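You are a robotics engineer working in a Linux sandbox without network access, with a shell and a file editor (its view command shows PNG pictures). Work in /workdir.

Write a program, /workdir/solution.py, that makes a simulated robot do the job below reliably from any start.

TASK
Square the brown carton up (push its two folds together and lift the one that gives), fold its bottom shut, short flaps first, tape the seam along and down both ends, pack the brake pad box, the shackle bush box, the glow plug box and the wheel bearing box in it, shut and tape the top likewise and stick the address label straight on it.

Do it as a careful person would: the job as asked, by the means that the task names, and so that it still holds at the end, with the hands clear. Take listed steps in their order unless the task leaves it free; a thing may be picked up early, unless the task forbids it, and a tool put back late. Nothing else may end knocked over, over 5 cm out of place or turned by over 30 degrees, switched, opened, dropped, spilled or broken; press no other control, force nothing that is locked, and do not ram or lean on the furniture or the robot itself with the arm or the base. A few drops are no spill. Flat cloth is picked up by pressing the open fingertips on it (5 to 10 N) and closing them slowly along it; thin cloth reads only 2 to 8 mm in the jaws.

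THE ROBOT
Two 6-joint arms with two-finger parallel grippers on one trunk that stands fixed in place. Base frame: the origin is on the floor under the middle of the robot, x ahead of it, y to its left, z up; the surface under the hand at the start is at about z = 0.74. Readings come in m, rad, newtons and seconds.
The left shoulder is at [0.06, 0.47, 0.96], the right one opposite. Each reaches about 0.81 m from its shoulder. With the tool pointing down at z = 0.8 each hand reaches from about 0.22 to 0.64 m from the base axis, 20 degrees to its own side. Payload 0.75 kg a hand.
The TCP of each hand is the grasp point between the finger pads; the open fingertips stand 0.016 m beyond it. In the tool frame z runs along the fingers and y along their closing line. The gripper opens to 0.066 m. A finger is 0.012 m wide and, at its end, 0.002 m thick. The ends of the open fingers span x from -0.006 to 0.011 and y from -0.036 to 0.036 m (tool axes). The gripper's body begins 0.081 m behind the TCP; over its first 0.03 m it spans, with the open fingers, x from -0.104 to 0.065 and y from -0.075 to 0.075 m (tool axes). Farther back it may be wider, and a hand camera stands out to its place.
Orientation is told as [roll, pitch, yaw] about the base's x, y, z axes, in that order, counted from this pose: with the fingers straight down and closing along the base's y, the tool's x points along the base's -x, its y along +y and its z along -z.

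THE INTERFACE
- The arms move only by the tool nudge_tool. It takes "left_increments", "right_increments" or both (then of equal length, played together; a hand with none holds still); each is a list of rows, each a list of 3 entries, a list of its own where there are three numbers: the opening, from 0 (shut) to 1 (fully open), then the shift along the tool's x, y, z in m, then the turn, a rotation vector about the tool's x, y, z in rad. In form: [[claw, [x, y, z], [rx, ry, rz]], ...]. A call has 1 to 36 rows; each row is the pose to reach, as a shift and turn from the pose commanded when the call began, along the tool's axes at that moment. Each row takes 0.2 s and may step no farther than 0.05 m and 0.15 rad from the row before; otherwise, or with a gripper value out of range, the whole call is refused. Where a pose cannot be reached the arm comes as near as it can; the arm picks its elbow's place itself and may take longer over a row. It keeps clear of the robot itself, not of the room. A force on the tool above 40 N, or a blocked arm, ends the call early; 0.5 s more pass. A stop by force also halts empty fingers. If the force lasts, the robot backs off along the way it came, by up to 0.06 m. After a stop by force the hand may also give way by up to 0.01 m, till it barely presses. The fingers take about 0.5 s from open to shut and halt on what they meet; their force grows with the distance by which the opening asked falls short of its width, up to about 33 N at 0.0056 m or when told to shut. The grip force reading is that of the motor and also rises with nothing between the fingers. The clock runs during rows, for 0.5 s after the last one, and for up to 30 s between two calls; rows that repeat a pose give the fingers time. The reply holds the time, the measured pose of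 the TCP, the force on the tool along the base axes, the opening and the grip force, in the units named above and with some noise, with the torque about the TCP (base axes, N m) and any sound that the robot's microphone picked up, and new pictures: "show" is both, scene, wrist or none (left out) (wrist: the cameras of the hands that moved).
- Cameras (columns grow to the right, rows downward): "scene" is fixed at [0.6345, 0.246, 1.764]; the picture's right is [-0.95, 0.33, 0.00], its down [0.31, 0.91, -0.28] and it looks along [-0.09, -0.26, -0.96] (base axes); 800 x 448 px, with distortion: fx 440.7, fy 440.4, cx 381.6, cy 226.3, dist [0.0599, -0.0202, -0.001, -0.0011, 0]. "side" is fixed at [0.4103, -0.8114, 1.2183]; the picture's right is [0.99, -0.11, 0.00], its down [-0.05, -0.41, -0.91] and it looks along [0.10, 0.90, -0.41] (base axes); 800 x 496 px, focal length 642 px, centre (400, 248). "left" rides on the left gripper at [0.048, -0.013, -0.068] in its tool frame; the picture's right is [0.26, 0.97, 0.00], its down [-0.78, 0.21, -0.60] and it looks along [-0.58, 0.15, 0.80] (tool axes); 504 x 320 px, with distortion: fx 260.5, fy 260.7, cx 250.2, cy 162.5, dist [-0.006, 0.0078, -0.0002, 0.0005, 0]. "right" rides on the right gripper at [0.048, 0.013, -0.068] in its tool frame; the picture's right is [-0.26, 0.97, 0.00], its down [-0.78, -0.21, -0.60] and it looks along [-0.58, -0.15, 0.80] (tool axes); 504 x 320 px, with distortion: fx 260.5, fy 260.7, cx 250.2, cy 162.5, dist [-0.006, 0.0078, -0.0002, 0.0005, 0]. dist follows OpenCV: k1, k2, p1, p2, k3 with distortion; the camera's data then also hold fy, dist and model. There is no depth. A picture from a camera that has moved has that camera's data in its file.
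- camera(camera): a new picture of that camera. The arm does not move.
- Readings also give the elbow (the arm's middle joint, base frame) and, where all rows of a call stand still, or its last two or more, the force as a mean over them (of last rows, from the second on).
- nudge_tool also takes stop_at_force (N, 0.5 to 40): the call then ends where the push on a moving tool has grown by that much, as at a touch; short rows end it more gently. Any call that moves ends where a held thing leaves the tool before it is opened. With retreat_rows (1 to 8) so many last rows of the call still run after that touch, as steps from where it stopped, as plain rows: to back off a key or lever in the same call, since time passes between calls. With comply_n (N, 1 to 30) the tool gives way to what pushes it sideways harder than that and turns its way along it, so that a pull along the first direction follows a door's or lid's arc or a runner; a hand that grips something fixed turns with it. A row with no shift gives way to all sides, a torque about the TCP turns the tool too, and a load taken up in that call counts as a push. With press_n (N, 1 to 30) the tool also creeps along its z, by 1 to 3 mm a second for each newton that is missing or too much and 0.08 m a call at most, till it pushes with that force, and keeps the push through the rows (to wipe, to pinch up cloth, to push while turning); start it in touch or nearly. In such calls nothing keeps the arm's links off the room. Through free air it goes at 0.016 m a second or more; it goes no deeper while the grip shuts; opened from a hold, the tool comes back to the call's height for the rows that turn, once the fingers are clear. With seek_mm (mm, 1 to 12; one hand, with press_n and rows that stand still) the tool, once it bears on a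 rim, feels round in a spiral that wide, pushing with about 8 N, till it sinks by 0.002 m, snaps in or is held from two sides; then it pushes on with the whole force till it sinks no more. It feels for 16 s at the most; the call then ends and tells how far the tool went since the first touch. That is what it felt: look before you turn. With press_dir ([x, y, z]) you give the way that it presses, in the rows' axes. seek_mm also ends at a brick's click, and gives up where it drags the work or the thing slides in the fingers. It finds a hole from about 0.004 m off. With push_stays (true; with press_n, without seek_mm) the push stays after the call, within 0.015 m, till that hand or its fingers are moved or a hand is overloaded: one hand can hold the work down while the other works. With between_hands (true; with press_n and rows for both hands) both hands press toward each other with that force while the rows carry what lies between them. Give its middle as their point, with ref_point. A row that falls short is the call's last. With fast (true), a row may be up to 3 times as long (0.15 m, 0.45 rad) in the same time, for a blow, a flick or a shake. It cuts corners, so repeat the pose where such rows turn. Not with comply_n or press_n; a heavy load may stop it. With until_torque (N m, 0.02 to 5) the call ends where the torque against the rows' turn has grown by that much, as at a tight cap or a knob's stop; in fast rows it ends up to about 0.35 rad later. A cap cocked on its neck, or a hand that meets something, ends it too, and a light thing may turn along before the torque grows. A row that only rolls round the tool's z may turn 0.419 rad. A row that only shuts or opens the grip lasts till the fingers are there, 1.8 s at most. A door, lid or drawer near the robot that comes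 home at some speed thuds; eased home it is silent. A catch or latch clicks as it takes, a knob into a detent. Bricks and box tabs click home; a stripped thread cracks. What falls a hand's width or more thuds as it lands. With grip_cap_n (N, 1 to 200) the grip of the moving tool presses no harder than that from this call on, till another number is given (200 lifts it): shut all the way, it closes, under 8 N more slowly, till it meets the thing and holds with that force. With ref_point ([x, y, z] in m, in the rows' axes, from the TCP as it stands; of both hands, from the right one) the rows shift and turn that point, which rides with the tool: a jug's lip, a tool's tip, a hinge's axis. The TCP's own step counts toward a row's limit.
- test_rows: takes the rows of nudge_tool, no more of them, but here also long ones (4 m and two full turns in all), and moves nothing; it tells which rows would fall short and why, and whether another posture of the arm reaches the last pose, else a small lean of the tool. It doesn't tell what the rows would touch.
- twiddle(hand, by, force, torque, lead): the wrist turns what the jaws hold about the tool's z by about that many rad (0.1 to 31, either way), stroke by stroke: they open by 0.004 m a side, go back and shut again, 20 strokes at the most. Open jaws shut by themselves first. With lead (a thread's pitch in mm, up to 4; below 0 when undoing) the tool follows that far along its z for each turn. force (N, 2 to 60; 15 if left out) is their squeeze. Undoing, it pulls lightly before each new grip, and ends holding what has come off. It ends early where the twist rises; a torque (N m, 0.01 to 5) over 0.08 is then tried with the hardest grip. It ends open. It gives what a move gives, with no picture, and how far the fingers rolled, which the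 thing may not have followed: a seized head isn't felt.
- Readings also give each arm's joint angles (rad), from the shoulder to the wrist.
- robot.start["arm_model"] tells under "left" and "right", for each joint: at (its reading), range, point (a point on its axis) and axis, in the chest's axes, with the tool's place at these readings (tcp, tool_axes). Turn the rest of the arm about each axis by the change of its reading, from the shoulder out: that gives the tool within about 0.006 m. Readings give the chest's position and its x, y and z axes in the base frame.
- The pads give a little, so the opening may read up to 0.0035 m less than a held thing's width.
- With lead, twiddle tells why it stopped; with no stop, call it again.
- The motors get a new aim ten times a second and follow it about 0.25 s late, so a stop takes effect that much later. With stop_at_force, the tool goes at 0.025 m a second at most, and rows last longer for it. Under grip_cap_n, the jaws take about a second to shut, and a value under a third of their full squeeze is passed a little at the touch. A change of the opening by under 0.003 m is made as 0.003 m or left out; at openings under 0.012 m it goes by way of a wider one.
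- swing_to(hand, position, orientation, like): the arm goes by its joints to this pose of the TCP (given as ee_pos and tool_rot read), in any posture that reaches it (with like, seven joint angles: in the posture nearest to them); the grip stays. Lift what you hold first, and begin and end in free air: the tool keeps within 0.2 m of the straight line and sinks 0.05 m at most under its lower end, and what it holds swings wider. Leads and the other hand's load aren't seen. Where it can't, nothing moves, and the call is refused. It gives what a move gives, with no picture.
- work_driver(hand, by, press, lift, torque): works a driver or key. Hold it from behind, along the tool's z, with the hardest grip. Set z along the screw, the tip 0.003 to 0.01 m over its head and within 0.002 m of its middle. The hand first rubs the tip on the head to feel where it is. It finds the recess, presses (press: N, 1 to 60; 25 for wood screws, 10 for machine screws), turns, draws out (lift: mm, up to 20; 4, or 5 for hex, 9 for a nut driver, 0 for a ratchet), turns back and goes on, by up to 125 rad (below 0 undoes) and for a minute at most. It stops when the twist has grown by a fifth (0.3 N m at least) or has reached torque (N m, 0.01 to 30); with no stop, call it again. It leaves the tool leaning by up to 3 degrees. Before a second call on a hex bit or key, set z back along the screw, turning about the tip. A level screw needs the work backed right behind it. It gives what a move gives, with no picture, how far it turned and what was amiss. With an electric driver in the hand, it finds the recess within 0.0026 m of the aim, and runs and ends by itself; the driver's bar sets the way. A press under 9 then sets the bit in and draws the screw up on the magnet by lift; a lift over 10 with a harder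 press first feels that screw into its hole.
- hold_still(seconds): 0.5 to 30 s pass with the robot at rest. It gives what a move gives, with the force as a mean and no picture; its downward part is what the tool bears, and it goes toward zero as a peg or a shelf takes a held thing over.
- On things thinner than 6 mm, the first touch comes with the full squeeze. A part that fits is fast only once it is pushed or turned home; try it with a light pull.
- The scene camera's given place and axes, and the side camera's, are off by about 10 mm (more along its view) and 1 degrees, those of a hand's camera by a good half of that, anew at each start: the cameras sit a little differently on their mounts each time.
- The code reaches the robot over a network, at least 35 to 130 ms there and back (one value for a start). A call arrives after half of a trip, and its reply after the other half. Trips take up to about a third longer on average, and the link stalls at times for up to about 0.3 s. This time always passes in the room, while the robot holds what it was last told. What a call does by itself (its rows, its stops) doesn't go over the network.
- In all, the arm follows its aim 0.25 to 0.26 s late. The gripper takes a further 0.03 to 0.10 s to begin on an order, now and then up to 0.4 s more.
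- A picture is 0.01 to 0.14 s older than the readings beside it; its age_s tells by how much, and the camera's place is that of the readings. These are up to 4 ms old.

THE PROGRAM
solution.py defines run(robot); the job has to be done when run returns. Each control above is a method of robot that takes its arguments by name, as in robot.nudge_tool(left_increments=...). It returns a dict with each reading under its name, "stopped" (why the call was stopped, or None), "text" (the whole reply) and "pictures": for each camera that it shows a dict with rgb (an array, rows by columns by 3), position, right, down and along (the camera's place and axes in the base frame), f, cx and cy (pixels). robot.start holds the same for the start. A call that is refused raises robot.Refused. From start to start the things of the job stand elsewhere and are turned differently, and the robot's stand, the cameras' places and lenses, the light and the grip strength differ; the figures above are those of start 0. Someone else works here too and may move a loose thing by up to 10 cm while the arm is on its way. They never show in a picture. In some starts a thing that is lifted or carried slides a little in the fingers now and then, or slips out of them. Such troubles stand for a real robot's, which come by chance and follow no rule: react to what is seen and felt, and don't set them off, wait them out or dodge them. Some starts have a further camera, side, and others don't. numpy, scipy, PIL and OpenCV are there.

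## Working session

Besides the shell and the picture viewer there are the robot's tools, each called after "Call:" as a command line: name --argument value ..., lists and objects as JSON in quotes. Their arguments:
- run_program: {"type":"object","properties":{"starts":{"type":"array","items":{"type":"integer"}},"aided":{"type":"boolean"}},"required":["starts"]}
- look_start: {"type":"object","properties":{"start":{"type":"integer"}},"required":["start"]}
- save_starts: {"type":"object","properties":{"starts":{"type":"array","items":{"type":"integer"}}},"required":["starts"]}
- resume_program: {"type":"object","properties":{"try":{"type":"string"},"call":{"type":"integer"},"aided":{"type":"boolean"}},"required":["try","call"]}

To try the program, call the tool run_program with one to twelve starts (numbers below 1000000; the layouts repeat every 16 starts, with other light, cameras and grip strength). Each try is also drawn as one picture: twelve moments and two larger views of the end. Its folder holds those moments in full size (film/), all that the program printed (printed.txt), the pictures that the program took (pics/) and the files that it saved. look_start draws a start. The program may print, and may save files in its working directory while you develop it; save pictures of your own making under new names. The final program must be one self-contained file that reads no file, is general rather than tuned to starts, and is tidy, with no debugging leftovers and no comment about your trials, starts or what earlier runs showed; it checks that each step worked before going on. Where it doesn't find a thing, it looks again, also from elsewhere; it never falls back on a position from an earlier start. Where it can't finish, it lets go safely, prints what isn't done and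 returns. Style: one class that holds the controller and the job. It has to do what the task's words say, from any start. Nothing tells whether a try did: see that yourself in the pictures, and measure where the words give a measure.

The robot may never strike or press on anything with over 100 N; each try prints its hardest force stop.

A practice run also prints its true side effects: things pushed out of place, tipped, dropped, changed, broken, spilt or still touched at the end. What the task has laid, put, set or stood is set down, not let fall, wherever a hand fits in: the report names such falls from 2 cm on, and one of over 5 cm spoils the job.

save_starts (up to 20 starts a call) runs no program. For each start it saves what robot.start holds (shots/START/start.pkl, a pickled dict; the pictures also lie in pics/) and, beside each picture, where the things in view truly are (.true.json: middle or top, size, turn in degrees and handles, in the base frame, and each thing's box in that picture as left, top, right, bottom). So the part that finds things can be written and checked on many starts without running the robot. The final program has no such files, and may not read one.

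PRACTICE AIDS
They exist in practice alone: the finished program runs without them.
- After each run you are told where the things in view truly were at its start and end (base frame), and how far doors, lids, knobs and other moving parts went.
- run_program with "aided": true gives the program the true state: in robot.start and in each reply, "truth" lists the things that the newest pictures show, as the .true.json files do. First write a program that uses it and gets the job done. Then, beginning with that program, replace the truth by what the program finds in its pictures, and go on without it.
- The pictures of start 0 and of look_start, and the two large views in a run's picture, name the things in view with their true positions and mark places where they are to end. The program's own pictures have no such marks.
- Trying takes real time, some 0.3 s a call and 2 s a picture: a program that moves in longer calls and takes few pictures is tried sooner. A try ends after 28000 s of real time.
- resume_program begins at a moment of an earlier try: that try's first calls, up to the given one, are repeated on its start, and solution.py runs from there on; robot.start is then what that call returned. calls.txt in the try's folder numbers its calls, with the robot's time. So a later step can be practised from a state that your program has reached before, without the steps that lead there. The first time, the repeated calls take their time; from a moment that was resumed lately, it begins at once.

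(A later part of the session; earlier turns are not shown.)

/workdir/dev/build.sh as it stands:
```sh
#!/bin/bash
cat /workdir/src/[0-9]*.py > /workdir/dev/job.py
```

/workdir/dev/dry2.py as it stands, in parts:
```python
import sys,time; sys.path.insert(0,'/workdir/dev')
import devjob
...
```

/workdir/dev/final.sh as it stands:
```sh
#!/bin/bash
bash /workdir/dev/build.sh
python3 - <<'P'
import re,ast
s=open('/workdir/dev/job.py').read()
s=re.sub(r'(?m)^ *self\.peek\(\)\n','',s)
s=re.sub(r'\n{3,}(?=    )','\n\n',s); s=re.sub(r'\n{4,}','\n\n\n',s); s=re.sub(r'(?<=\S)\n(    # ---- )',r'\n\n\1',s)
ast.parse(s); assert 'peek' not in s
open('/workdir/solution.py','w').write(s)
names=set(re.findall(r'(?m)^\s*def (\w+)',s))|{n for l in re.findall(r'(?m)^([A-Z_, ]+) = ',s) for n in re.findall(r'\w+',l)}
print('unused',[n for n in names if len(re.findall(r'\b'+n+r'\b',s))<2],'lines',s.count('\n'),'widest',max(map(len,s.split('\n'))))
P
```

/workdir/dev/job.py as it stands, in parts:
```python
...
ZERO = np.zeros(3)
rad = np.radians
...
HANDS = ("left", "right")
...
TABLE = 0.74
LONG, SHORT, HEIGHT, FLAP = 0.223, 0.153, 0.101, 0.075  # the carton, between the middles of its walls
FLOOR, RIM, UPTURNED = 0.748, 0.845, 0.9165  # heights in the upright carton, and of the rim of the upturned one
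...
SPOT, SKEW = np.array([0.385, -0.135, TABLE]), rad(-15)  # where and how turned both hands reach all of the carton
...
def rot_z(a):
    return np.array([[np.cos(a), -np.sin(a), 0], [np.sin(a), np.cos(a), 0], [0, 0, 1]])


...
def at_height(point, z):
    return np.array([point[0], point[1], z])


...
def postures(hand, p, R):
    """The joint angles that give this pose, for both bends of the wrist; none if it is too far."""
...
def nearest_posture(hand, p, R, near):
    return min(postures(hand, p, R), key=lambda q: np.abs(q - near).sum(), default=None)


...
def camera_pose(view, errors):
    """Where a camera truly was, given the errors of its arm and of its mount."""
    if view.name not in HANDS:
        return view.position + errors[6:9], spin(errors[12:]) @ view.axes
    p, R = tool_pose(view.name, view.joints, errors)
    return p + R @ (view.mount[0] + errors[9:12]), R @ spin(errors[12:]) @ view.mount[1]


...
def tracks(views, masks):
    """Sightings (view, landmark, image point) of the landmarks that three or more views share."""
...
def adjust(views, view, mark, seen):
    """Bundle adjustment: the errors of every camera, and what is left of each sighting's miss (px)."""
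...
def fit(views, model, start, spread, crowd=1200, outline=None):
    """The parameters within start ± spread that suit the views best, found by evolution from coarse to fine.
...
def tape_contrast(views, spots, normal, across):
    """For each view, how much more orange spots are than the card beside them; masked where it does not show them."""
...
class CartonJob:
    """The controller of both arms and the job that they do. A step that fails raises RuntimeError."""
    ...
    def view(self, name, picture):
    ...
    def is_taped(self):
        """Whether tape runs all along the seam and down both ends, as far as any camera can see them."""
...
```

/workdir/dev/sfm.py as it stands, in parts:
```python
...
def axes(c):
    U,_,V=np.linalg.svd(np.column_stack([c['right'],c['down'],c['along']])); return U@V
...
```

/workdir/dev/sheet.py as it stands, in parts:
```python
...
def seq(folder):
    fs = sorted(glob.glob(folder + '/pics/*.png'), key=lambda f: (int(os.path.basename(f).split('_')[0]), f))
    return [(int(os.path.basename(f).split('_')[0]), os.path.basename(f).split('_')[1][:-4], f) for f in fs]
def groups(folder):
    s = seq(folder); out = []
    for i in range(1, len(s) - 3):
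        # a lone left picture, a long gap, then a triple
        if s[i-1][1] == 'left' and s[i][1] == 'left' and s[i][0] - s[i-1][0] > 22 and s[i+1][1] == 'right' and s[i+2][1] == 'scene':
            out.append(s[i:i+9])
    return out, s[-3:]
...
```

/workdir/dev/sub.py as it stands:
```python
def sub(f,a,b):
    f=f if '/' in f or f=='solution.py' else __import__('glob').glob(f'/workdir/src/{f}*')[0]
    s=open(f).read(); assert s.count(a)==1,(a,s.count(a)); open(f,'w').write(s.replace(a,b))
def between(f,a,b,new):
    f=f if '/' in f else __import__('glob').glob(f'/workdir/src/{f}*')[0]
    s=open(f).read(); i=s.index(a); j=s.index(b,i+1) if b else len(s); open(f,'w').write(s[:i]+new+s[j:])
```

Call:
run_program --starts '[134,135,136,137,138]'

```text
start 134: the program ran to its end; ended at 1551 s after 713 calls; force stops 0; side effects: none; picture: runs/137_start134/film.png
truly, at the start (base frame, m): brown carton middle [0.344, -0.082, 0.742], turned -79.0 degrees; brake pad box middle [0.355, 0.109, 0.759], turned -88.0 degrees; brown carton inside top [0.3, -0.09, 0.818], turned -79.0 degrees; shackle bush box middle [0.519, 0.257, 0.76], turned 124.0 degrees; glow plug box middle [0.548, 0.129, 0.752], turned 42.0 degrees; wheel bearing box middle [0.438, 0.112, 0.751], turned -83.0 degrees; address label middle [0.335, 0.249, 0.815], turned -62.0 degrees; brown carton left wall middle [0.337, -0.047, 0.748], turned to 2.0 degrees (shut 90.0, open 0.0); brown carton left bottom flap middle [0.254, -0.063, 0.748], turned to 0.0 degrees (shut 90.0, open 0.0); brown carton front bottom flap middle [0.256, -0.099, 0.742], turned to 0.0 degrees (shut 90.0, open 0.0); brown carton left top flap middle [0.42, -0.031, 0.748], turned to 0.0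 degrees (shut 90.0, open 0.0); brown carton front top flap middle [0.431, -0.065, 0.742], turned to 0.0 degrees (shut 90.0, open 0.0); brown carton back wall middle [0.372, -0.229, 0.751], turned to 178.0 degrees (shut 90.0, open 0.0); label feeder middle [0.358, 0.261, 0.777], turned -62.0 degrees; brown carton back bottom flap middle [0.285, -0.246, 0.751], turned to 0.0 degrees (shut 90.0, open 0.0); brown carton back top flap middle [0.46, -0.212, 0.751], turned to 0.0 degrees (shut 90.0, open 0.0)
truly, at the end (base frame, m): brown carton middle [0.376, -0.218, 0.792], turned 164.0 degrees; brake pad box middle [0.369, -0.146, 0.765], turned -104.0 degrees; brown carton inside top [0.396, -0.144, 0.748], turned 164.0 degrees; shackle bush box middle [0.42, -0.154, 0.766], turned -104.0 degrees; glow plug box middle [0.398, -0.143, 0.796], turned 76.0 degrees; wheel bearing box middle [0.394, -0.145, 0.819], turned -102.0 degrees; address label middle [0.335, 0.249, 0.815], turned -62.0 degrees; brown carton front top flap middle [0.386, -0.181, 0.843], turned to 90.1 degrees (shut 90.0, open 0.0); red tape gun middle [0.411, -0.439, 0.769], turned -5.0 degrees; label feeder middle [0.358, 0.261, 0.777], turned -62.0 degrees; brown carton back top flap middle [0.403, -0.106, 0.843], turned to 90.3 degrees (shut 90.0, open 0.0); brown carton left top flap middle [0.465, -0.164, 0.839], turned to 90.0 degrees (shut 90.0, open 0.0); brown carton right top flap middle [0.324, -0.123, 0.839], turned to 90.0 degrees (shut 90.0, open 0.0); brown carton back wall middle [0.413, -0.069, 0.792], turned to 91.5 degrees (shut 90.0, open 0.0); seventeen millimetre socket middle [0.267, -0.529, 0.76], turned -90.0 degrees; fifteen millimetre socket middle [0.267, -0.585, 0.76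], turned -90.0 degrees
truly, parts that move: brown carton left wall turns from 90 (shut) to 0 (open) degrees: 2 at the start, 2 to 135 on the way, 88.5 at the end; brown carton left bottom flap turns from 90 (shut) to 0 (open) degrees: 0 at the start, 0 to 157.9 on the way, 89.7 at the end; brown carton front bottom flap turns from 90 (shut) to 0 (open) degrees: 0 at the start, 0 to 90.3 on the way, 90 at the end; brown carton left top flap turns from 90 (shut) to 0 (open) degrees: 0 at the start, 0 to 162.4 on the way, 90 at the end; brown carton front top flap turns from 90 (shut) to 0 (open) degrees: 0 at the start, -103.6 to 90.3 on the way, 90.1 at the end; brown carton back wall turns from 90 (shut) to 0 (open) degrees: 178 at the start, 45 to 178 on the way, 91.5 at the end; brown carton back bottom flap turns from 90 (shut) to 0 (open) degrees: 0 at the start, -2.2 to 90.3 on the way, 90 at the end; brown carton back top flap turns from 90 (shut) to 0 (open) degrees: 0 at the start, -102.4 to 90.3 on the way, 90.3 at the end
Not done: tape the top, stick the label on

start 135: the program ran to its end; ended at 870 s after 392 calls; force stops 0; side effects: none; picture: runs/137_start135/film.png
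truly, at the start (base frame, m): brown carton middle [0.496, -0.006, 0.742], turned -101.0 degrees; brake pad box middle [0.371, 0.172, 0.759], turned -77.0 degrees; brown carton inside top [0.453, 0.002, 0.818], turned -101.0 degrees; shackle bush box middle [0.588, 0.324, 0.76], turned -97.0 degrees; glow plug box middle [0.359, 0.32, 0.752], turned 81.0 degrees; wheel bearing box middle [0.529, 0.172, 0.751], turned -86.0 degrees; address label middle [0.44, 0.314, 0.815], turned -88.0 degrees; brown carton back bottom flap middle [0.381, -0.137, 0.751], turned to 0.0 degrees (shut 90.0, open 0.0); brown carton front bottom flap middle [0.409, 0.01, 0.742], turned to 0.0 degrees (shut 90.0, open 0.0); brown carton right bottom flap middle [0.379, -0.172, 0.744], turned to -0.0 degrees (shut 90.0, open 0.0); brown carton left bottom flap middle [0.419, 0.044, 0.748], turned to 0.0 degrees (shut 90.0, open 0.0); brown carton back wall middle [0.469, -0.154, 0.751], turned to 178.0 degrees (shut 90.0, open 0.0); label feeder middle [0.466, 0.315, 0.777], turned -88.0 degrees; brown carton left wall middle [0.503, 0.028, 0.748], turned to 2.0 degrees (shut 90.0, open 0.0); brown carton back top flap middle [0.556, -0.17, 0.751], turned to 0.0 degrees (shut 90.0, open 0.0); brown carton front top flap middle [0.584, -0.023, 0.742], turned to 0.0 degrees (shut 90.0, open 0.0)
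truly, at the end (base frame, m): brown carton middle [0.378, -0.211, 0.866], turned -14.0 degrees; brake pad box middle [0.371, 0.175, 0.759], turned -76.0 degrees; brown carton inside top [0.396, -0.136, 0.911], turned -14.0 degrees; shackle bush box middle [0.588, 0.324, 0.76], turned -97.0 degrees; glow plug box middle [0.359, 0.32, 0.752], turned 81.0 degrees; wheel bearing box middle [0.529, 0.172, 0.751], turned -86.0 degrees; address label middle [0.44, 0.314, 0.815], turned -88.0 degrees; brown carton front bottom flap middle [0.387, -0.174, 0.917], turned to 90.2 degrees (shut 90.0, open 0.0); brown carton back bottom flap middle [0.399, -0.097, 0.917], turned to 90.3 degrees (shut 90.0, open 0.0); brown carton back wall middle [0.408, -0.06, 0.866], turned to 87.7 degrees (shut 90.0, open 0.0); brown carton left bottom flap middle [0.322, -0.117, 0.913], turned to 90.0 degrees (shut 90.0, open 0.0); brown carton right bottom flap middle [0.464, -0.154, 0.913], turned to 90.0 degrees (shut 90.0, open 0.0); brown carton left wall middle [0.284, -0.109, 0.866], turned to 92.3 degrees (shut 90.0, open 0.0); seventeen millimetre socket middle [0.367, -0.479, 0.76], turned -90.0 degrees; brown carton right wall middle [0.502, -0.162, 0.866], turned to 92.3 degrees (shut 90.0, open 0.0); red tape gun middle [0.507, -0.386, 0.769], turned 0.0 degrees
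truly, parts that move: brown carton back bottom flap turns from 90 (shut) to 0 (open) degrees: 0 at the start, -2 to 90.3 on the way, 90.3 at the end; brown carton front bottom flap turns from 90 (shut) to 0 (open) degrees: 0 at the start, -0.1 to 90.3 on the way, 90.2 at the end; brown carton right bottom flap turns from 90 (shut) to 0 (open) degrees: -0 at the start, -0 to 161.8 on the way, 90 at the end; brown carton left bottom flap turns from 90 (shut) to 0 (open) degrees: 0 at the start, 0 to 159.6 on the way, 90 at the end; brown carton back wall turns from 90 (shut) to 0 (open) degrees: 178 at the start, 45 to 178 on the way, 87.7 at the end; brown carton left wall turns from 90 (shut) to 0 (open) degrees: 2 at the start, 2 to 135 on the way, 92.3 at the end; brown carton back top flap turns from 90 (shut) to 0 (open) degrees: 0 at the start, -1.1 to 2.1 on the way, 0.8 at the end; brown carton front top flap turns from 90 (shut) to 0 (open) degrees: 0 at the start, 0 to 4.2 on the way, 0.4 at the end
Not done: tape the bottom, turn the carton over, spread the top's long flaps, make room for packing, pack the brake pad box, pack the shackle bush box, pack the glow plug box, pack the wheel bearing box, bring the carton back, fold the top's short flaps, fold the top's long flaps, tape the top, stick the label on

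start 136: the program ran to its end; ended at 1393 s after 628 calls; force stops 0; side effects: none; picture: runs/137_start136/film.png
truly, at the start (base frame, m): brown carton middle [0.371, -0.074, 0.742], turned -71.0 degrees; brake pad box middle [0.615, 0.171, 0.759], turned 21.0 degrees; brown carton inside top [0.329, -0.089, 0.818], turned -71.0 degrees; shackle bush box middle [0.407, 0.132, 0.76], turned 67.0 degrees; glow plug box middle [0.31, 0.138, 0.752], turned -104.0 degrees; wheel bearing box middle [0.501, 0.084, 0.751], turned -86.0 degrees; address label middle [0.409, 0.285, 0.815], turned -90.0 degrees; label feeder middle [0.435, 0.285, 0.777], turned -90.0 degrees; brown carton left bottom flap middle [0.279, -0.069, 0.748], turned to 0.0 degrees (shut 90.0, open 0.0); brown carton left top flap middle [0.44, -0.013, 0.748], turned to 0.0 degrees (shut 90.0, open 0.0); brown carton front bottom flap middle [0.287, -0.103, 0.742], turned to 0.0 degrees (shut 90.0, open 0.0); brown carton left wall middle [0.359, -0.041, 0.748], turned to 2.0 degrees (shut 90.0, open 0.0); brown carton front top flap middle [0.455, -0.045, 0.742], turned to 0.0 degrees (shut 90.0, open 0.0); brown carton back bottom flap middle [0.336, -0.245, 0.751], turned to 0.0 degrees (shut 90.0, open 0.0); brown carton back wall middle [0.42, -0.216, 0.751], turned to 178.0 degrees (shut 90.0, open 0.0); brown carton right bottom flap middle [0.351, -0.277, 0.744], turned to -0.0 degrees (shut 90.0, open 0.0)
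truly, at the end (base frame, m): brown carton middle [0.368, -0.214, 0.792], turned 163.0 degrees; brake pad box middle [0.363, -0.135, 0.765], turned -105.0 degrees; brown carton inside top [0.39, -0.141, 0.748], turned 163.0 degrees; shackle bush box middle [0.413, -0.149, 0.766], turned 75.0 degrees; glow plug box middle [0.388, -0.142, 0.796], turned -105.0 degrees; wheel bearing box middle [0.387, -0.141, 0.819], turned -104.0 degrees; address label middle [0.409, 0.285, 0.815], turned -90.0 degrees; brown carton front top flap middle [0.379, -0.178, 0.843], turned to 90.2 degrees (shut 90.0, open 0.0); brown carton back top flap middle [0.396, -0.102, 0.843], turned to 90.3 degrees (shut 90.0, open 0.0); red tape gun middle [0.455, -0.425, 0.769], turned 8.0 degrees; label feeder middle [0.435, 0.285, 0.777], turned -90.0 degrees; brown carton left top flap middle [0.458, -0.163, 0.839], turned to 90.0 degrees (shut 90.0, open 0.0); brown carton right top flap middle [0.317, -0.117, 0.839], turned to 90.0 degrees (shut 90.0, open 0.0); brown carton back wall middle [0.407, -0.066, 0.792], turned to 92.2 degrees (shut 90.0, open 0.0); seventeen millimetre socket middle [0.317, -0.529, 0.76], turned -90.0 degrees; fifteen millimetre socket middle [0.317, -0.585, 0.76], turned -90.0 degrees
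truly, parts that move: brown carton left bottom flap turns from 90 (shut) to 0 (open) degrees: 0 at the start, 0 to 162.3 on the way, 89.7 at the end; brown carton left top flap turns from 90 (shut) to 0 (open) degrees: 0 at the start, -1.2 to 160.2 on the way, 90 at the end; brown carton front bottom flap turns from 90 (shut) to 0 (open) degrees: 0 at the start, 0 to 90.3 on the way, 90 at the end; brown carton left wall turns from 90 (shut) to 0 (open) degrees: 2 at the start, 2 to 135 on the way, 87.8 at the end; brown carton front top flap turns from 90 (shut) to 0 (open) degrees: 0 at the start, -102.9 to 90.3 on the way, 90.2 at the end; brown carton back bottom flap turns from 90 (shut) to 0 (open) degrees: 0 at the start, -2.3 to 90.3 on the way, 90 at the end; brown carton back wall turns from 90 (shut) to 0 (open) degrees: 178 at the start, 45 to 178 on the way, 92.2 at the end; brown carton right bottom flap turns from 90 (shut) to 0 (open) degrees: -0 at the start, -0 to 163.9 on the way, 89.7 at the end
tape the top: a move ended early: stopped in row 8 (right hand): the held thing left the tool; the commanded pose is now the measured one
Not done: tape the top, stick the label on

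start 137: the program ran to its end; ended at 1548 s after 672 calls; force stops 0; side effects: none; picture: runs/137_start137/film.png
truly, at the start (base frame, m): brown carton middle [0.392, -0.118, 0.742], turned -92.0 degrees; brake pad box middle [0.341, 0.061, 0.759], turned 0.0 degrees; brown carton inside top [0.348, -0.117, 0.818], turned -92.0 degrees; shackle bush box middle [0.467, 0.051, 0.76], turned 166.0 degrees; glow plug box middle [0.479, 0.233, 0.752], turned 91.0 degrees; wheel bearing box middle [0.565, 0.059, 0.751], turned -85.0 degrees; address label middle [0.334, 0.188, 0.815], turned -89.0 degrees; label feeder middle [0.36, 0.189, 0.777], turned -89.0 degrees; brown carton left bottom flap middle [0.308, -0.081, 0.748], turned to 0.0 degrees (shut 90.0, open 0.0); brown carton front bottom flap middle [0.304, -0.116, 0.742], turned to 0.0 degrees (shut 90.0, open 0.0); brown carton left wall middle [0.393, -0.083, 0.748], turned to 2.0 degrees (shut 90.0, open 0.0); brown carton back bottom flap middle [0.299, -0.265, 0.751], turned to 0.0 degrees (shut 90.0, open 0.0); brown carton left top flap middle [0.478, -0.085, 0.748], turned to 0.0 degrees (shut 90.0, open 0.0); brown carton back wall middle [0.388, -0.268, 0.751], turned to 178.0 degrees (shut 90.0, open 0.0); brown carton front top flap middle [0.481, -0.121, 0.742], turned to 0.0 degrees (shut 90.0, open 0.0); brown carton right bottom flap middle [0.302, -0.301, 0.744], turned to -0.0 degrees (shut 90.0, open 0.0)
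truly, at the end (base frame, m): brown carton middle [0.372, -0.214, 0.792], turned 163.0 degrees; brake pad box middle [0.368, -0.139, 0.765], turned -106.0 degrees; brown carton inside top [0.394, -0.141, 0.748], turned 163.0 degrees; shackle bush box middle [0.42, -0.149, 0.766], turned -105.0 degrees; glow plug box middle [0.4, -0.14, 0.796], turned -104.0 degrees; wheel bearing box middle [0.392, -0.141, 0.819], turned -103.0 degrees; address label middle [0.4, -0.107, 0.845], turned -105.0 degrees; label feeder middle [0.36, 0.189, 0.777], turned -89.0 degrees; brown carton front top flap middle [0.383, -0.177, 0.843], turned to 90.0 degrees (shut 90.0, open 0.0); brown carton back top flap middle [0.402, -0.102, 0.843], turned to 90.3 degrees (shut 90.0, open 0.0); red tape gun middle [0.458, -0.477, 0.769], turned 5.0 degrees; brown carton right top flap middle [0.322, -0.117, 0.839], turned to 90.0 degrees (shut 90.0, open 0.0); brown carton left top flap middle [0.463, -0.162, 0.839], turned to 90.0 degrees (shut 90.0, open 0.0); brown carton back wall middle [0.413, -0.066, 0.792], turned to 91.6 degrees (shut 90.0, open 0.0); seventeen millimetre socket middle [0.317, -0.579, 0.76], turned -90.0 degrees; brown carton right wall middle [0.286, -0.107, 0.792], turned to 88.4 degrees (shut 90.0, open 0.0)
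truly, parts that move: brown carton left bottom flap turns from 90 (shut) to 0 (open) degrees: 0 at the start, 0 to 160.7 on the way, 89.7 at the end; brown carton front bottom flap turns from 90 (shut) to 0 (open) degrees: 0 at the start, -0.1 to 90.4 on the way, 90 at the end; brown carton left wall turns from 90 (shut) to 0 (open) degrees: 2 at the start, 2 to 135 on the way, 88.4 at the end; brown carton back bottom flap turns from 90 (shut) to 0 (open) degrees: 0 at the start, -2.8 to 90.4 on the way, 90 at the end; brown carton left top flap turns from 90 (shut) to 0 (open) degrees: 0 at the start, 0 to 165.5 on the way, 90 at the end; brown carton back wall turns from 90 (shut) to 0 (open) degrees: 178 at the start, 45 to 178 on the way, 91.6 at the end; brown carton front top flap turns from 90 (shut) to 0 (open) degrees: 0 at the start, -101.6 to 90.3 on the way, 90 at the end; brown carton right bottom flap turns from 90 (shut) to 0 (open) degrees: -0 at the start, -0 to 158.4 on the way, 89.7 at the end
The carton is packed, taped and labelled.

start 138: the program ran to its end; ended at 2080 s after 871 calls; force stops 0; side effects: none; picture: runs/137_start138/film.png
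truly, at the start (base frame, m): brown carton middle [0.44, -0.09, 0.742], turned -68.0 degrees; brake pad box middle [0.333, 0.115, 0.759], turned 71.0 degrees; brown carton inside top [0.398, -0.107, 0.818], turned -68.0 degrees; shackle bush box middle [0.611, 0.13, 0.76], turned -37.0 degrees; glow plug box middle [0.433, 0.106, 0.752], turned -90.0 degrees; wheel bearing box middle [0.635, 0.244, 0.751], turned 97.0 degrees; address label middle [0.404, 0.26, 0.815], turned -97.0 degrees; brown carton left bottom flap middle [0.348, -0.09, 0.748], turned to 0.0 degrees (shut 90.0, open 0.0); brown carton front bottom flap middle [0.357, -0.124, 0.742], turned to 0.0 degrees (shut 90.0, open 0.0); brown carton left wall middle [0.427, -0.058, 0.748], turned to 2.0 degrees (shut 90.0, open 0.0); brown carton back bottom flap middle [0.413, -0.263, 0.751], turned to 0.0 degrees (shut 90.0, open 0.0); brown carton left top flap middle [0.505, -0.026, 0.748], turned to 0.0 degrees (shut 90.0, open 0.0); brown carton front top flap middle [0.522, -0.057, 0.742], turned to 0.0 degrees (shut 90.0, open 0.0); brown carton back wall middle [0.496, -0.229, 0.751], turned to 178.0 degrees (shut 90.0, open 0.0); brown carton right bottom flap middle [0.43, -0.294, 0.744], turned to -0.0 degrees (shut 90.0, open 0.0); brown carton back top flap middle [0.578, -0.196, 0.751], turned to 0.0 degrees (shut 90.0, open 0.0)
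truly, at the end (base frame, m): brown carton middle [0.372, -0.214, 0.792], turned 163.0 degrees; brake pad box middle [0.367, -0.136, 0.765], turned 75.0 degrees; brown carton inside top [0.395, -0.14, 0.748], turned 163.0 degrees; shackle bush box middle [0.418, -0.15, 0.766], turned 75.0 degrees; glow plug box middle [0.397, -0.14, 0.796], turned 75.0 degrees; wheel bearing box middle [0.392, -0.138, 0.819], turned 76.0 degrees; address label middle [0.404, 0.26, 0.815], turned -97.0 degrees; brown carton front top flap middle [0.383, -0.177, 0.843], turned to 90.1 degrees (shut 90.0, open 0.0); brown carton back top flap middle [0.4, -0.102, 0.843], turned to 90.3 degrees (shut 90.0, open 0.0); label feeder middle [0.43, 0.256, 0.777], turned -97.0 degrees; red tape gun middle [0.454, -0.423, 0.769], turned 10.0 degrees; brown carton right top flap middle [0.322, -0.117, 0.839], turned to 90.0 degrees (shut 90.0, open 0.0); brown carton left top flap middle [0.462, -0.162, 0.839], turned to 90.0 degrees (shut 90.0, open 0.0); brown carton back wall middle [0.411, -0.065, 0.792], turned to 92.3 degrees (shut 90.0, open 0.0); seventeen millimetre socket middle [0.317, -0.529, 0.76], turned -90.0 degrees; fifteen millimetre socket middle [0.317, -0.585, 0.76], turned -90.0 degrees
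truly, parts that move: brown carton left bottom flap turns from 90 (shut) to 0 (open) degrees: 0 at the start, 0 to 164.4 on the way, 89.7 at the end; brown carton front bottom flap turns from 90 (shut) to 0 (open) degrees: 0 at the start, 0 to 90.3 on the way, 90 at the end; brown carton left wall turns from 90 (shut) to 0 (open) degrees: 2 at the start, 2 to 135 on the way, 87.7 at the end; brown carton back bottom flap turns from 90 (shut) to 0 (open) degrees: 0 at the start, -2.1 to 90.3 on the way, 90 at the end; brown carton left top flap turns from 90 (shut) to 0 (open) degrees: 0 at the start, -1.5 to 165.9 on the way, 90 at the end; brown carton front top flap turns from 90 (shut) to 0 (open) degrees: 0 at the start, -105.4 to 90.3 on the way, 90.1 at the end; brown carton back wall turns from 90 (shut) to 0 (open) degrees: 178 at the start, 45 to 178 on the way, 92.3 at the end; brown carton right bottom flap turns from 90 (shut) to 0 (open) degrees: -0 at the start, -0 to 163.3 on the way, 89.7 at the end
pack the shackle bush box: the shackle bush box is not in the jaws
Not done: tape the top, stick the label on
```

```bash
cd /workdir; cp dev/final_v135.py solution.py; cat > dev/ends.py <<'EOF'
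"""crops of the two end views after each taping"""
import sys; sys.path.insert(0,'/workdir/dev')
from sheet import *
rows=[]
for folder in sys.argv[1:]:
    g,_=groups(folder); t=[]
    for grp in g[:6]:
        r=[f for _,c,f in grp if c=='right'][1]
        im=cv2.imread(r)[30:190,190:400]; im=cv2.resize(im,None,fx=1.5,fy=1.5,interpolation=cv2.INTER_CUBIC)
        cv2.putText(im,folder[-3:]+' '+os.path.basename(r)[:-4],(4,14),0,0.5,(0,0,255),1); t.append(im)
    t+=[np.zeros_like(t[0])]*(6-len(t)); rows.append(np.hstack(t))
cv2.imwrite('/tmp/a.jpg',np.vstack(rows),[1,92])
EOF
python3 dev/ends.py runs/137_start*
```

```text
(no output)
```

View /tmp/a.jpg

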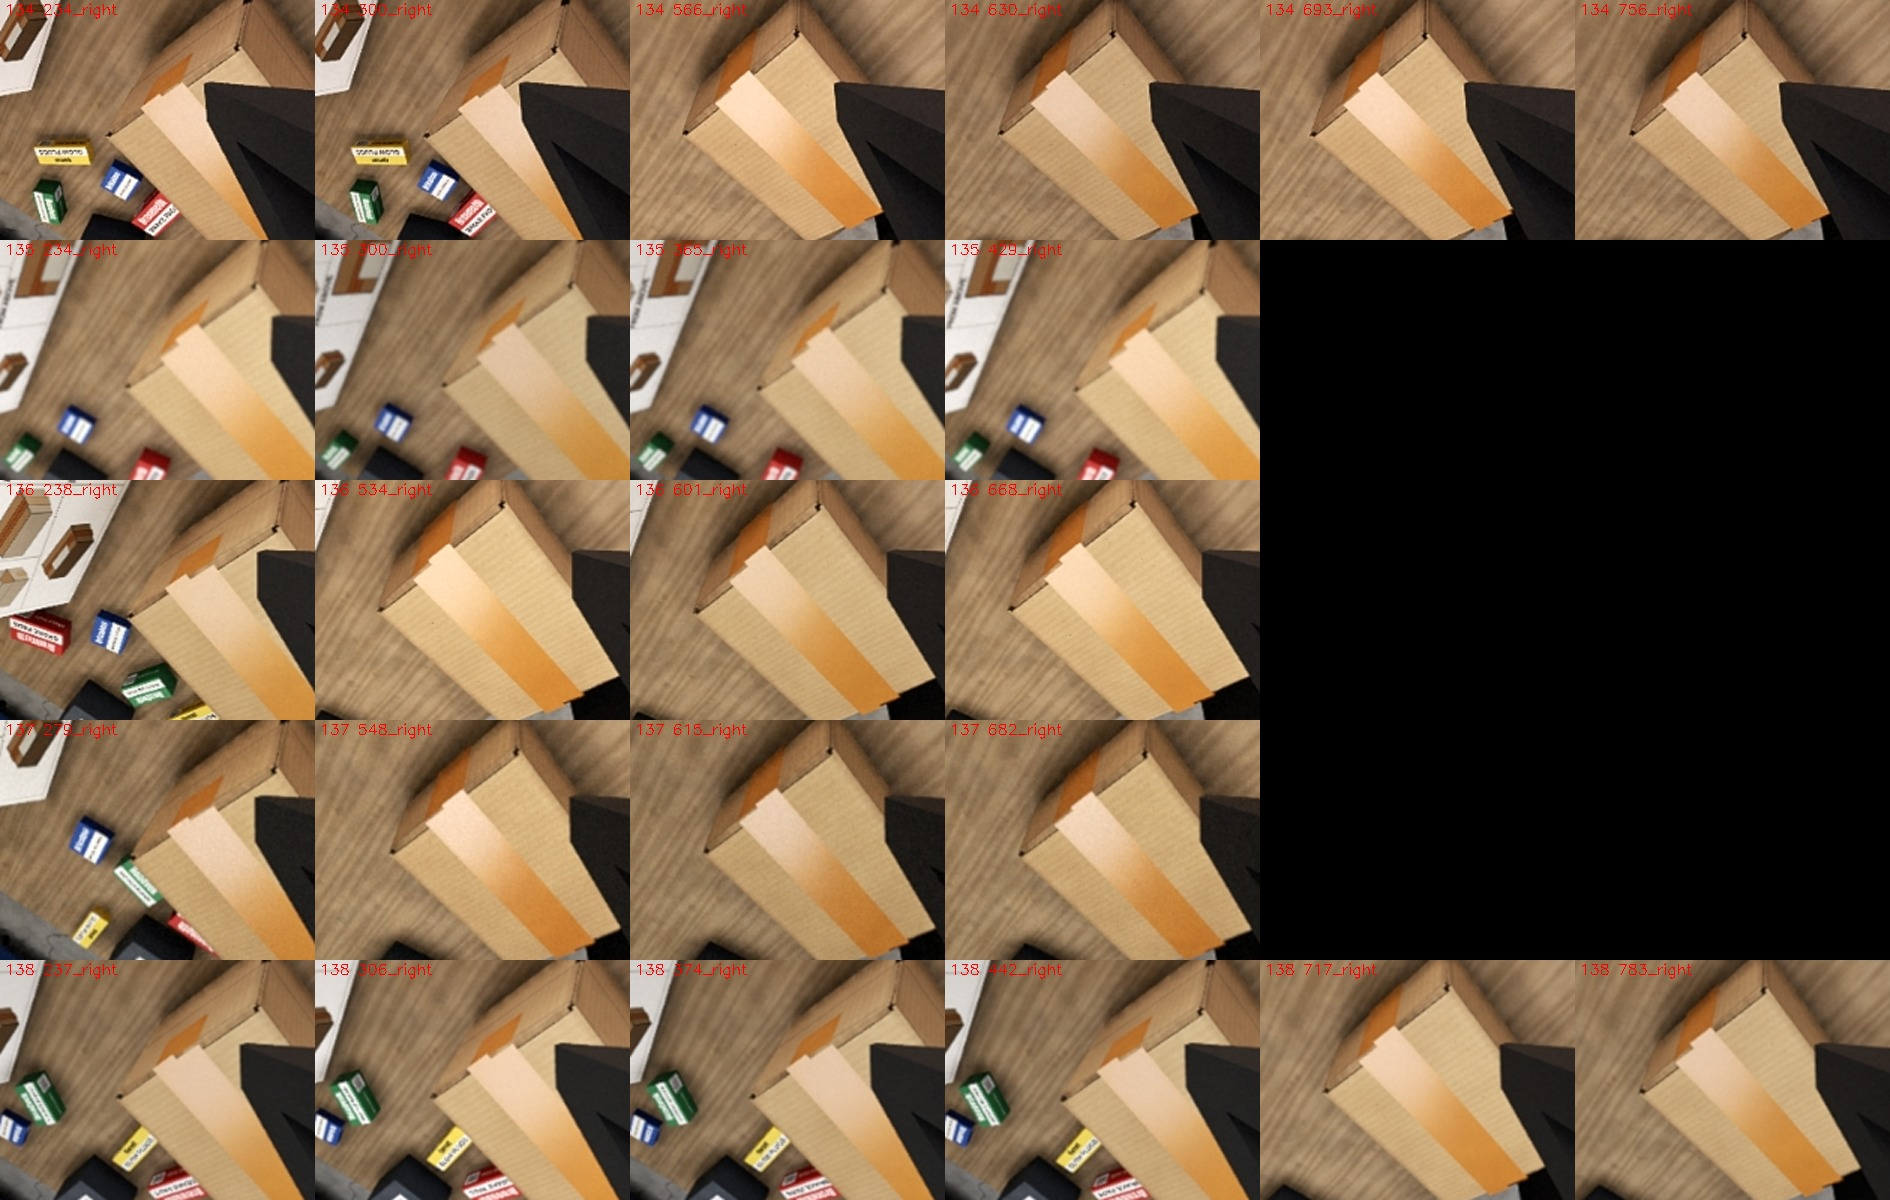

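```bash
cd /workdir; cat > dev/offtape.py <<'EOF'
"""rebuilds calibration and the tape check's views from an unaided run's pictures"""
import sys,pickle,json,os; sys.path.insert(0,'/workdir/dev')
from job import *
from sheet import seq,groups
st=pickle.load(open('/workdir/shots/0/start.pkl','rb'))
J=CartonJob(SimpleNamespace(start=st)); MOUNT={h:J.view(h,st['pictures'][h]).mount for h in HANDS}
def load(f,name,near=None,errors=None):
    d=json.load(open(f[:-4]+'.json')); d['rgb']=cv2.imread(f)[:,:,::-1].copy()
    v=J.view('scene',d); v.name=name
    if name in HANDS:
        R=v.axes@MOUNT[name][1].T; p=v.position-R@MOUNT[name][0]; P=postures(name,p,R)
        v.joints=P[0] if near is None else nearest_posture(name,p,R,np.array(near)); v.mount=MOUNT[name]
    if errors: v.pose=camera_pose(v,errors[name])
    return v
def calib(folder):
    s=[x for x in seq(folder) if x[1]!='side']; views=[load(f,c) for _,c,f in s[:25]]
    masks={h:cv2.erode((~(np.percentile([v.rgb.max(2) for v in views if v.name==h],75,axis=0)<60)).astype(np.uint8),np.ones((9,9))) for h in HANDS}
    e,m=adjust(views,*tracks(views,masks)); return e,np.median(m)
if __name__=='__main__':
    for folder in sys.argv[1:]:
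        e,m=calib(folder); out=[]; s=seq(folder)
        for grp in groups(folder)[0]:
            V=[load(f,c,None,e) for _,c,f in grp[:6]]
            F=[fit(V[:3],partial(standing_carton,rim=r),np.r_[0.39,-0.135,SKEW,rad([90,15,50,15,50])],np.r_[0.04,0.04,0.2,0.14,rad([80,65,80,65])],1500) for r in (RIM,UPTURNED)]
            k=int(np.argmax([tape_contrast(V[:3],at_height(f.row,r)+np.outer(np.linspace(-0.08,0.08,5),rot_z(f.row[2])@X),Z,rot_z(f.row[2])@Y).mean()+f.quality*(1 if i else 1)-abs(np.degrees(f.row[4::2])-90).max()/30 for i,(f,r) in enumerate(zip(F,(RIM,UPTURNED)))]))
            out.append(dict(pic=grp[0][0],views=V,row=F[k].row,rim=(RIM,UPTURNED)[k],q=F[k].quality))
            print(folder,'%.2f'%m,grp[0][0],out[-1]['rim'],F[k].row[:2].round(3),np.degrees(F[k].row[2:]).round(),'%.2f'%F[k].quality,flush=True)
        pickle.dump(out,open('/tmp/tape_'+os.path.basename(folder)+'.pkl','wb'))
EOF
export OMP_NUM_THREADS=1; (python3 dev/offtape.py runs/137_start134 runs/137_start135 runs/137_start137 > /tmp/o1.txt 2>&1 &  python3 dev/offtape.py runs/137_start136 runs/137_start138 > /tmp/o2.txt 2>&1; wait); cat /tmp/o1.txt /tmp/o2.txt
```

```text
runs/137_start134 0.33 229 0.9165 [ 0.387 -0.133] [-15.  89.  77.  84.  77.  82.] 0.82
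runs/137_start134 0.33 295 0.9165 [ 0.387 -0.131] [-15.  89.  76.  83.  86.  82.] 0.79
runs/137_start134 0.33 561 0.845 [ 0.393 -0.141] [-15.  91.  75.  83.  95.  85.] 0.79
runs/137_start134 0.33 625 0.845 [ 0.395 -0.142] [-15.  91.  77.  84.  93.  84.] 0.76
runs/137_start134 0.33 688 0.845 [ 0.395 -0.143] [-15.  90.  76.  84.  95.  84.] 0.75
runs/137_start134 0.33 751 0.845 [ 0.394 -0.144] [-15.  90.  76.  82.  95.  83.] 0.76
runs/137_start135 0.35 229 0.9165 [ 0.39  -0.137] [-13.  92.  75.  83.  76.  83.] 0.78
runs/137_start135 0.35 295 0.9165 [ 0.39  -0.134] [-14.  92.  75.  83.  75.  -4.] 0.78
runs/137_start135 0.35 360 0.9165 [ 0.392 -0.135] [-13.  91.  73.  83.  77.  83.] 0.81
runs/137_start135 0.35 424 0.9165 [ 0.392 -0.133] [-13.  92.  74.  83.  77.  83.] 0.80
runs/137_start137 0.34 274 0.9165 [ 0.386 -0.136] [-15.  88.  90.  83.  78.  -8.] 0.80
runs/137_start137 0.34 543 0.845 [ 0.394 -0.141] [-15.  92.  76.  84.  77.  83.] 0.79
runs/137_start137 0.34 610 0.845 [ 0.395 -0.142] [-15.  91.  77.  85.  76.  84.] 0.80
runs/137_start137 0.34 677 0.845 [ 0.396 -0.143] [-16.  92.  77.  84.  75.  85.] 0.79
runs/137_start136 0.33 233 0.9165 [ 0.39  -0.131] [-16.  89.  76.  83.  76.  83.] 0.82
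runs/137_start136 0.33 529 0.845 [ 0.389 -0.14 ] [-17.  92.  91.  84.  77.  84.] 0.76
runs/137_start136 0.33 596 0.845 [ 0.389 -0.14 ] [-16.  93.  93.  84.  76.  84.] 0.77
runs/137_start136 0.33 663 0.845 [ 0.39  -0.139] [-17.  93.  74.  84.  95.  84.] 0.77
runs/137_start138 0.31 232 0.9165 [ 0.389 -0.132] [-16.  89.  89.  83.  76.  83.] 0.76
runs/137_start138 0.31 301 0.9165 [ 0.389 -0.132] [-16.  89.  77.  83.  78.  84.] 0.82
runs/137_start138 0.31 369 0.9165 [ 0.389 -0.132] [-16.  89.  76.  83.  78.  83.] 0.82
runs/137_start138 0.31 437 0.9165 [ 0.389 -0.132] [-16.  89.  87.  83.  77.  83.] 0.78
runs/137_start138 0.31 712 0.845 [ 0.39  -0.138] [-16.  91.  77.  84.  93.  83.] 0.75
runs/137_start138 0.31 778 0.845 [ 0.39  -0.139] [-17.  92.  95.  84.  74.  84.] 0.77
runs/137_start138 0.31 844 0.845 [ 0.39  -0.138] [-16.  91.  76.  83.  95.  84.] 0.74
runs/137_start138 0.31 910 0.845 [ 0.39  -0.138] [-16.  92.  75.  83.  95.  84.] 0.76
```

```bash
cd /workdir; cat > /tmp/prof.py <<'EOF'
import sys,pickle,glob; sys.path.insert(0,'/workdir/dev')
from job import *
np.set_printoptions(linewidth=200)
D=np.arange(0.004,0.064,0.004); print('depth',(D*1000).round().astype(int))
for f in sorted(glob.glob('/tmp/tape_*.pkl')):
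    for r in pickle.load(open(f,'rb')):
        e,n,_=rot_z(r['row'][2]).T; top=at_height(r['row'],r['rim']+0.002); o=f[-7:-4]+' %d'%r['pic']
        for out in (e,-e):
            c=tape_contrast(r['views'],top+(LONG/2+0.002)*out-np.outer(D,Z),out,n).max(0).filled(-9)
            o+=' |'+''.join('%3d'%round(10*x) if x>-9 else '  .' for x in c)
        c=tape_contrast(r['views'],top+np.outer(np.linspace(-0.1,0.1,11),e),Z,n).max(0)
        print(o,'| top %.2f'%c.min())
EOF
python3 /tmp/prof.py
```

```text
depth [ 4  8 12 16 20 24 28 32 36 40 44 48 52 56 60]
134 229 | -1  1  2  6  6  6  6  6  6  6  6  6  5  5  3 |  4  6  7  7  6  7  7  7  7  7  7  7  7  6  5 | top 0.78
134 295 |  0  0  2  6  6  6  6  6  6  6  6  5  5  4  3 |  5  6  7  7  7  7  7  7  7  7  7  6  7  7  4 | top 0.81
134 561 | -3 -1 -1  1  5  6  7  6  6  6  7  6  6  6  6 |  4  5  7  7  7  7  7  7  7  7  7  7  7  7  7 | top 0.78
134 625 | -2 -1  2  5  6  6  6  6  6  6  6  6  6  6  6 |  4  5  7  7  7  7  7  8  7  7  6  7  7  7  7 | top 0.80
134 688 | -3 -1 -1  4  5  6  6  6  6  6  6  6  6  6  6 |  5  6  7  8  7  7  7  7  7  7  7  7  7  7  7 | top 0.73
134 751 | -3 -2 -1  2  5  6  6  6  6  6  6  6  6  6  6 |  5  7  7  7  7  7  7  7  7  7  7  7  7  7  7 | top 0.80
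135 229 | -1 -1  0  2  3  5  6  5  6  5  5  5  5  2  2 |  5  6  7  7  6  6  6  6  6  6  6  6  6  5  . | top 0.76
135 295 | -2 -1 -1  1  2  2  5  5  6  6  6  6  5  4  4 |  6  7  6  6  6  6  6  6  6  6  6  6  6  .  . | top 0.76
135 360 | -1  0  1  3  4  5  6  6  6  6  5  4  4  3  2 |  3  6  6  7  7  6  6  6  6  6  6  6  6  5  . | top 0.76
135 424 | -1  0  2  2  3  5  6  6  6  6  5  5  4  3  2 |  3  6  7  6  6  6  6  6  6  6  6  6  6  5  2 | top 0.77
136 233 | -2  2  5  6  6  6  6  6  6  6  6  5  4  3  1 |  2  5  6  6  6  7  6  6  6  6  7  7  7  6  5 | top 0.76
136 529 | -3 -1 -1  4  6  6  6  6  6  6  6  6  6  6  6 |  2  4  6  7  6  6  6  6  6  6  5  6  6  6  6 | top 0.77
136 596 | -3 -3 -1  1  4  5  6  6  6  6  6  6  6  6  6 |  4  5  7  7  6  6  6  6  6  6  6  6  6  6  6 | top 0.77
136 663 | -3 -2  1  1  6  6  6  6  6  6  6  6  6  6  6 |  2  3  6  6  6  6  6  6  6  6  6  6  6  6  6 | top 0.73
137 274 |  1  2  4  6  6  6  6  6  6  6  6  5  4  2  2 |  3  3  6  7  7  7  7  7  7  6  6  6  6  6  5 | top 0.79
137 543 | -3 -1 -2  4  6  6  6  6  6  6  6  6  6  6  6 |  2  3  4  6  7  6  6  6  6  6  6  6  6  6  6 | top 0.71
137 610 | -3 -2  0  3  4  6  6  6  6  6  6  6  6  6  6 |  2  3  5  6  6  6  6  6  6  6  6  6  6  6  6 | top 0.74
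137 677 | -3 -2  3  3  6  6  6  7  6  6  6  6  6  6  6 |  3  3  5  6  7  6  6  6  6  6  6  6  6  6  6 | top 0.72
138 232 | -2  1  4  6  6  7  7  6  7  6  6  6  5  5  5 |  5  6  6  6  6  6  6  6  6  6  6  6  6  4  3 | top 0.77
138 301 | -1  0  3  6  7  7  6  6  6  6  6  6  6  5  3 |  6  6  6  6  6  6  6  6  6  6  6  6  6  5  3 | top 0.79
138 369 | -2  1  3  6  6  7  7  6  6  6  6  6  5  5  4 |  4  6  6  6  6  6  6  6  6  6  6  6  6  4  4 | top 0.79
138 437 | -2  1  4  6  6  6  6  6  6  6  6  6  6  5  3 |  6  6  6  6  6  6  6  6  6  6  6  6  6  4  3 | top 0.78
138 712 | -3 -3 -3  0  2  3  4  6  6  6  6  6  6  6  6 |  6  6  6  6  6  6  6  6  6  6  6  7  7  7  7 | top 0.75
138 778 | -3 -3 -1 -1  0  5  5  6  6  6  6  6  6  6  6 |  6  6  7  7  7  6  6  6  6  6  6  7  7  6  6 | top 0.81
138 844 | -3 -3 -2 -1  1  4  5  6  6  6  6  6  6  6  6 |  5  7  7  6  6  6  6  6  6  6  6  6  7  7  7 | top 0.77
138 910 | -3 -3 -1  0  3  5  6  6  6  6  6  6  6  6  6 |  6  6  7  7  6  7  6  6  6  6  6  7  7  7  7 | top 0.80
```

```bash
cd /workdir; python3 - <<'EOF'
import sys; sys.path.insert(0,'/workdir/dev')
from sub import sub,between
between('50','        stretches = [(top + np.outer','    def is_upright','''        seam = tape_contrast(views, top + np.outer(np.linspace(-0.1, 0.1, 11), e), Z, n).max(0)
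        tails = [tape_contrast(views, top + (LONG / 2 + 0.002) * out - np.outer([0.02, 0.028, 0.036], Z), out, n).max()
                 for out in (e, -e)]
        return (np.ma.hstack([seam, *tails]) > 0.22).filled(True).all()

''')
EOF
bash dev/final.sh; diff dev/final_v135.py solution.py; cat > /tmp/t2.py <<'EOF'
import sys,pickle,glob,warnings; sys.path.insert(0,'/workdir/dev')
warnings.simplefilter('error')
from job import *
class T(CartonJob):
    def __init__(s,r,d,k=6,flip=False): s.r,s.d,s.k=r,d,k
    def see_carton(s): return SimpleNamespace(centre=at_height(s.r['row'],TABLE)+s.d[0]*X+s.d[1]*Y,yaw=s.r['row'][2]+s.d[2],rim=s.r['rim'])
    def look(s): return s.r['views'][:min(3,s.k)]
    def look_round(s,*a): return s.r['views'][3:s.k]
rng=np.random.default_rng(0)
for f in sorted(glob.glob('/tmp/tape_*.pkl')):
    R=pickle.load(open(f,'rb'))
    print(f[-7:-4],[bool(T(r,ZERO).is_taped()) for r in R],'jitter',[int(sum(T(r,rng.normal(size=3)*[0.002,0.002,0.015]).is_taped() for _ in range(10))) for r in R],
      'park views only',[bool(T(r,ZERO,3).is_taped()) for r in R],'one view',bool(T(R[0],ZERO,1).is_taped()),'off seam',[bool(T(r,np.array([0.01,0.04,0])).is_taped()) for r in R])
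EOF
python3 /tmp/t2.py
```

```text
unused ['__init__'] lines 1806 widest 149
1002,1005c1002,1006
<         views = self.look() + self.look_round(top, 25)
<         stretches = [(top + np.outer(np.linspace(-0.1, 0.1, 11), e), Z)] + [
<             (top + (LONG / 2 + 0.002) * out - np.outer([0.012, 0.024], Z), out) for out in (e, -e)]
<         return all((tape_contrast(views, *stretch, n).max(0) > 0.22).filled(True).all() for stretch in stretches)
---
>         views = self.look() + self.look_round(top, 45)
>         seam = tape_contrast(views, top + np.outer(np.linspace(-0.1, 0.1, 11), e), Z, n).max(0)
>         tails = [tape_contrast(views, top + (LONG / 2 + 0.002) * out - np.outer([0.02, 0.028, 0.036], Z), out, n).max()
>                  for out in (e, -e)]
>         return (np.ma.hstack([seam, *tails]) > 0.22).filled(True).all()
1584a1586,1587
>         if self.pose(hand)[0][2] > down.p[2] + 0.008:
>             raise RuntimeError(f"the jaws have not come down round the {name}")
134 [True, True, True, True, True, True] jitter [10, 10, 10, 10, 10, 10] park views only [True, True, True, True, True, True] one view True off seam [False, False, False, False, False, False]
135 [True, True, True, True] jitter [10, 10, 10, 10] park views only [True, True, True, True] one view True off seam [False, False, False, False]
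136 [True, True, True, True] jitter [10, 10, 10, 10] park views only [True, True, True, True] one view True off seam [False, False, False, False]
137 [True, True, True, True] jitter [10, 10, 10, 10] park views only [True, True, True, True] one view True off seam [False, False, False, False]
138 [True, True, True, True, True, True, True, True] jitter [10, 10, 10, 10, 10, 10, 9, 10] park views only [True, True, True, True, True, True, True, True] one view True off seam [False, False, False, False, False, False, False, False]Exception ignored in: <_io.FileIO name='/tmp/tape_137_start134.pkl' mode='rb' closefd=True>
Traceback (most recent call last):
  File "/tmp/t2.py", line 11, in <module>
    R=pickle.load(open(f,'rb'))
ResourceWarning: unclosed file <_io.BufferedReader name='/tmp/tape_137_start134.pkl'>
Exception ignored in: <_io.FileIO name='/tmp/tape_137_start135.pkl' mode='rb' closefd=True>
Traceback (most recent call last):
  File "/tmp/t2.py", line 11, in <module>
    R=pickle.load(open(f,'rb'))
ResourceWarning: unclosed file <_io.BufferedReader name='/tmp/tape_137_start135.pkl'>
Exception ignored in: <_io.FileIO name='/tmp/tape_137_start136.pkl' mode='rb' closefd=True>
Traceback (most recent call last):
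  File "/tmp/t2.py", line 11, in <module>
    R=pickle.load(open(f,'rb'))
ResourceWarning: unclosed file <_io.BufferedReader name='/tmp/tape_137_start136.pkl'>
Exception ignored in: <_io.FileIO name='/tmp/tape_137_start137.pkl' mode='rb' closefd=True>
Traceback (most recent call last):
  File "/tmp/t2.py", line 11, in <module>
    R=pickle.load(open(f,'rb'))
ResourceWarning: unclosed file <_io.BufferedReader name='/tmp/tape_137_start137.pkl'>
Exception ignored in: <_io.FileIO name='/tmp/tape_137_start138.pkl' mode='rb' closefd=True>
Traceback (most recent call last):
  File "/tmp/t2.py", line 11, in <module>
    R=pickle.load(open(f,'rb'))
ResourceWarning: unclosed file <_io.BufferedReader name='/tmp/tape_137_start138.pkl'>
```

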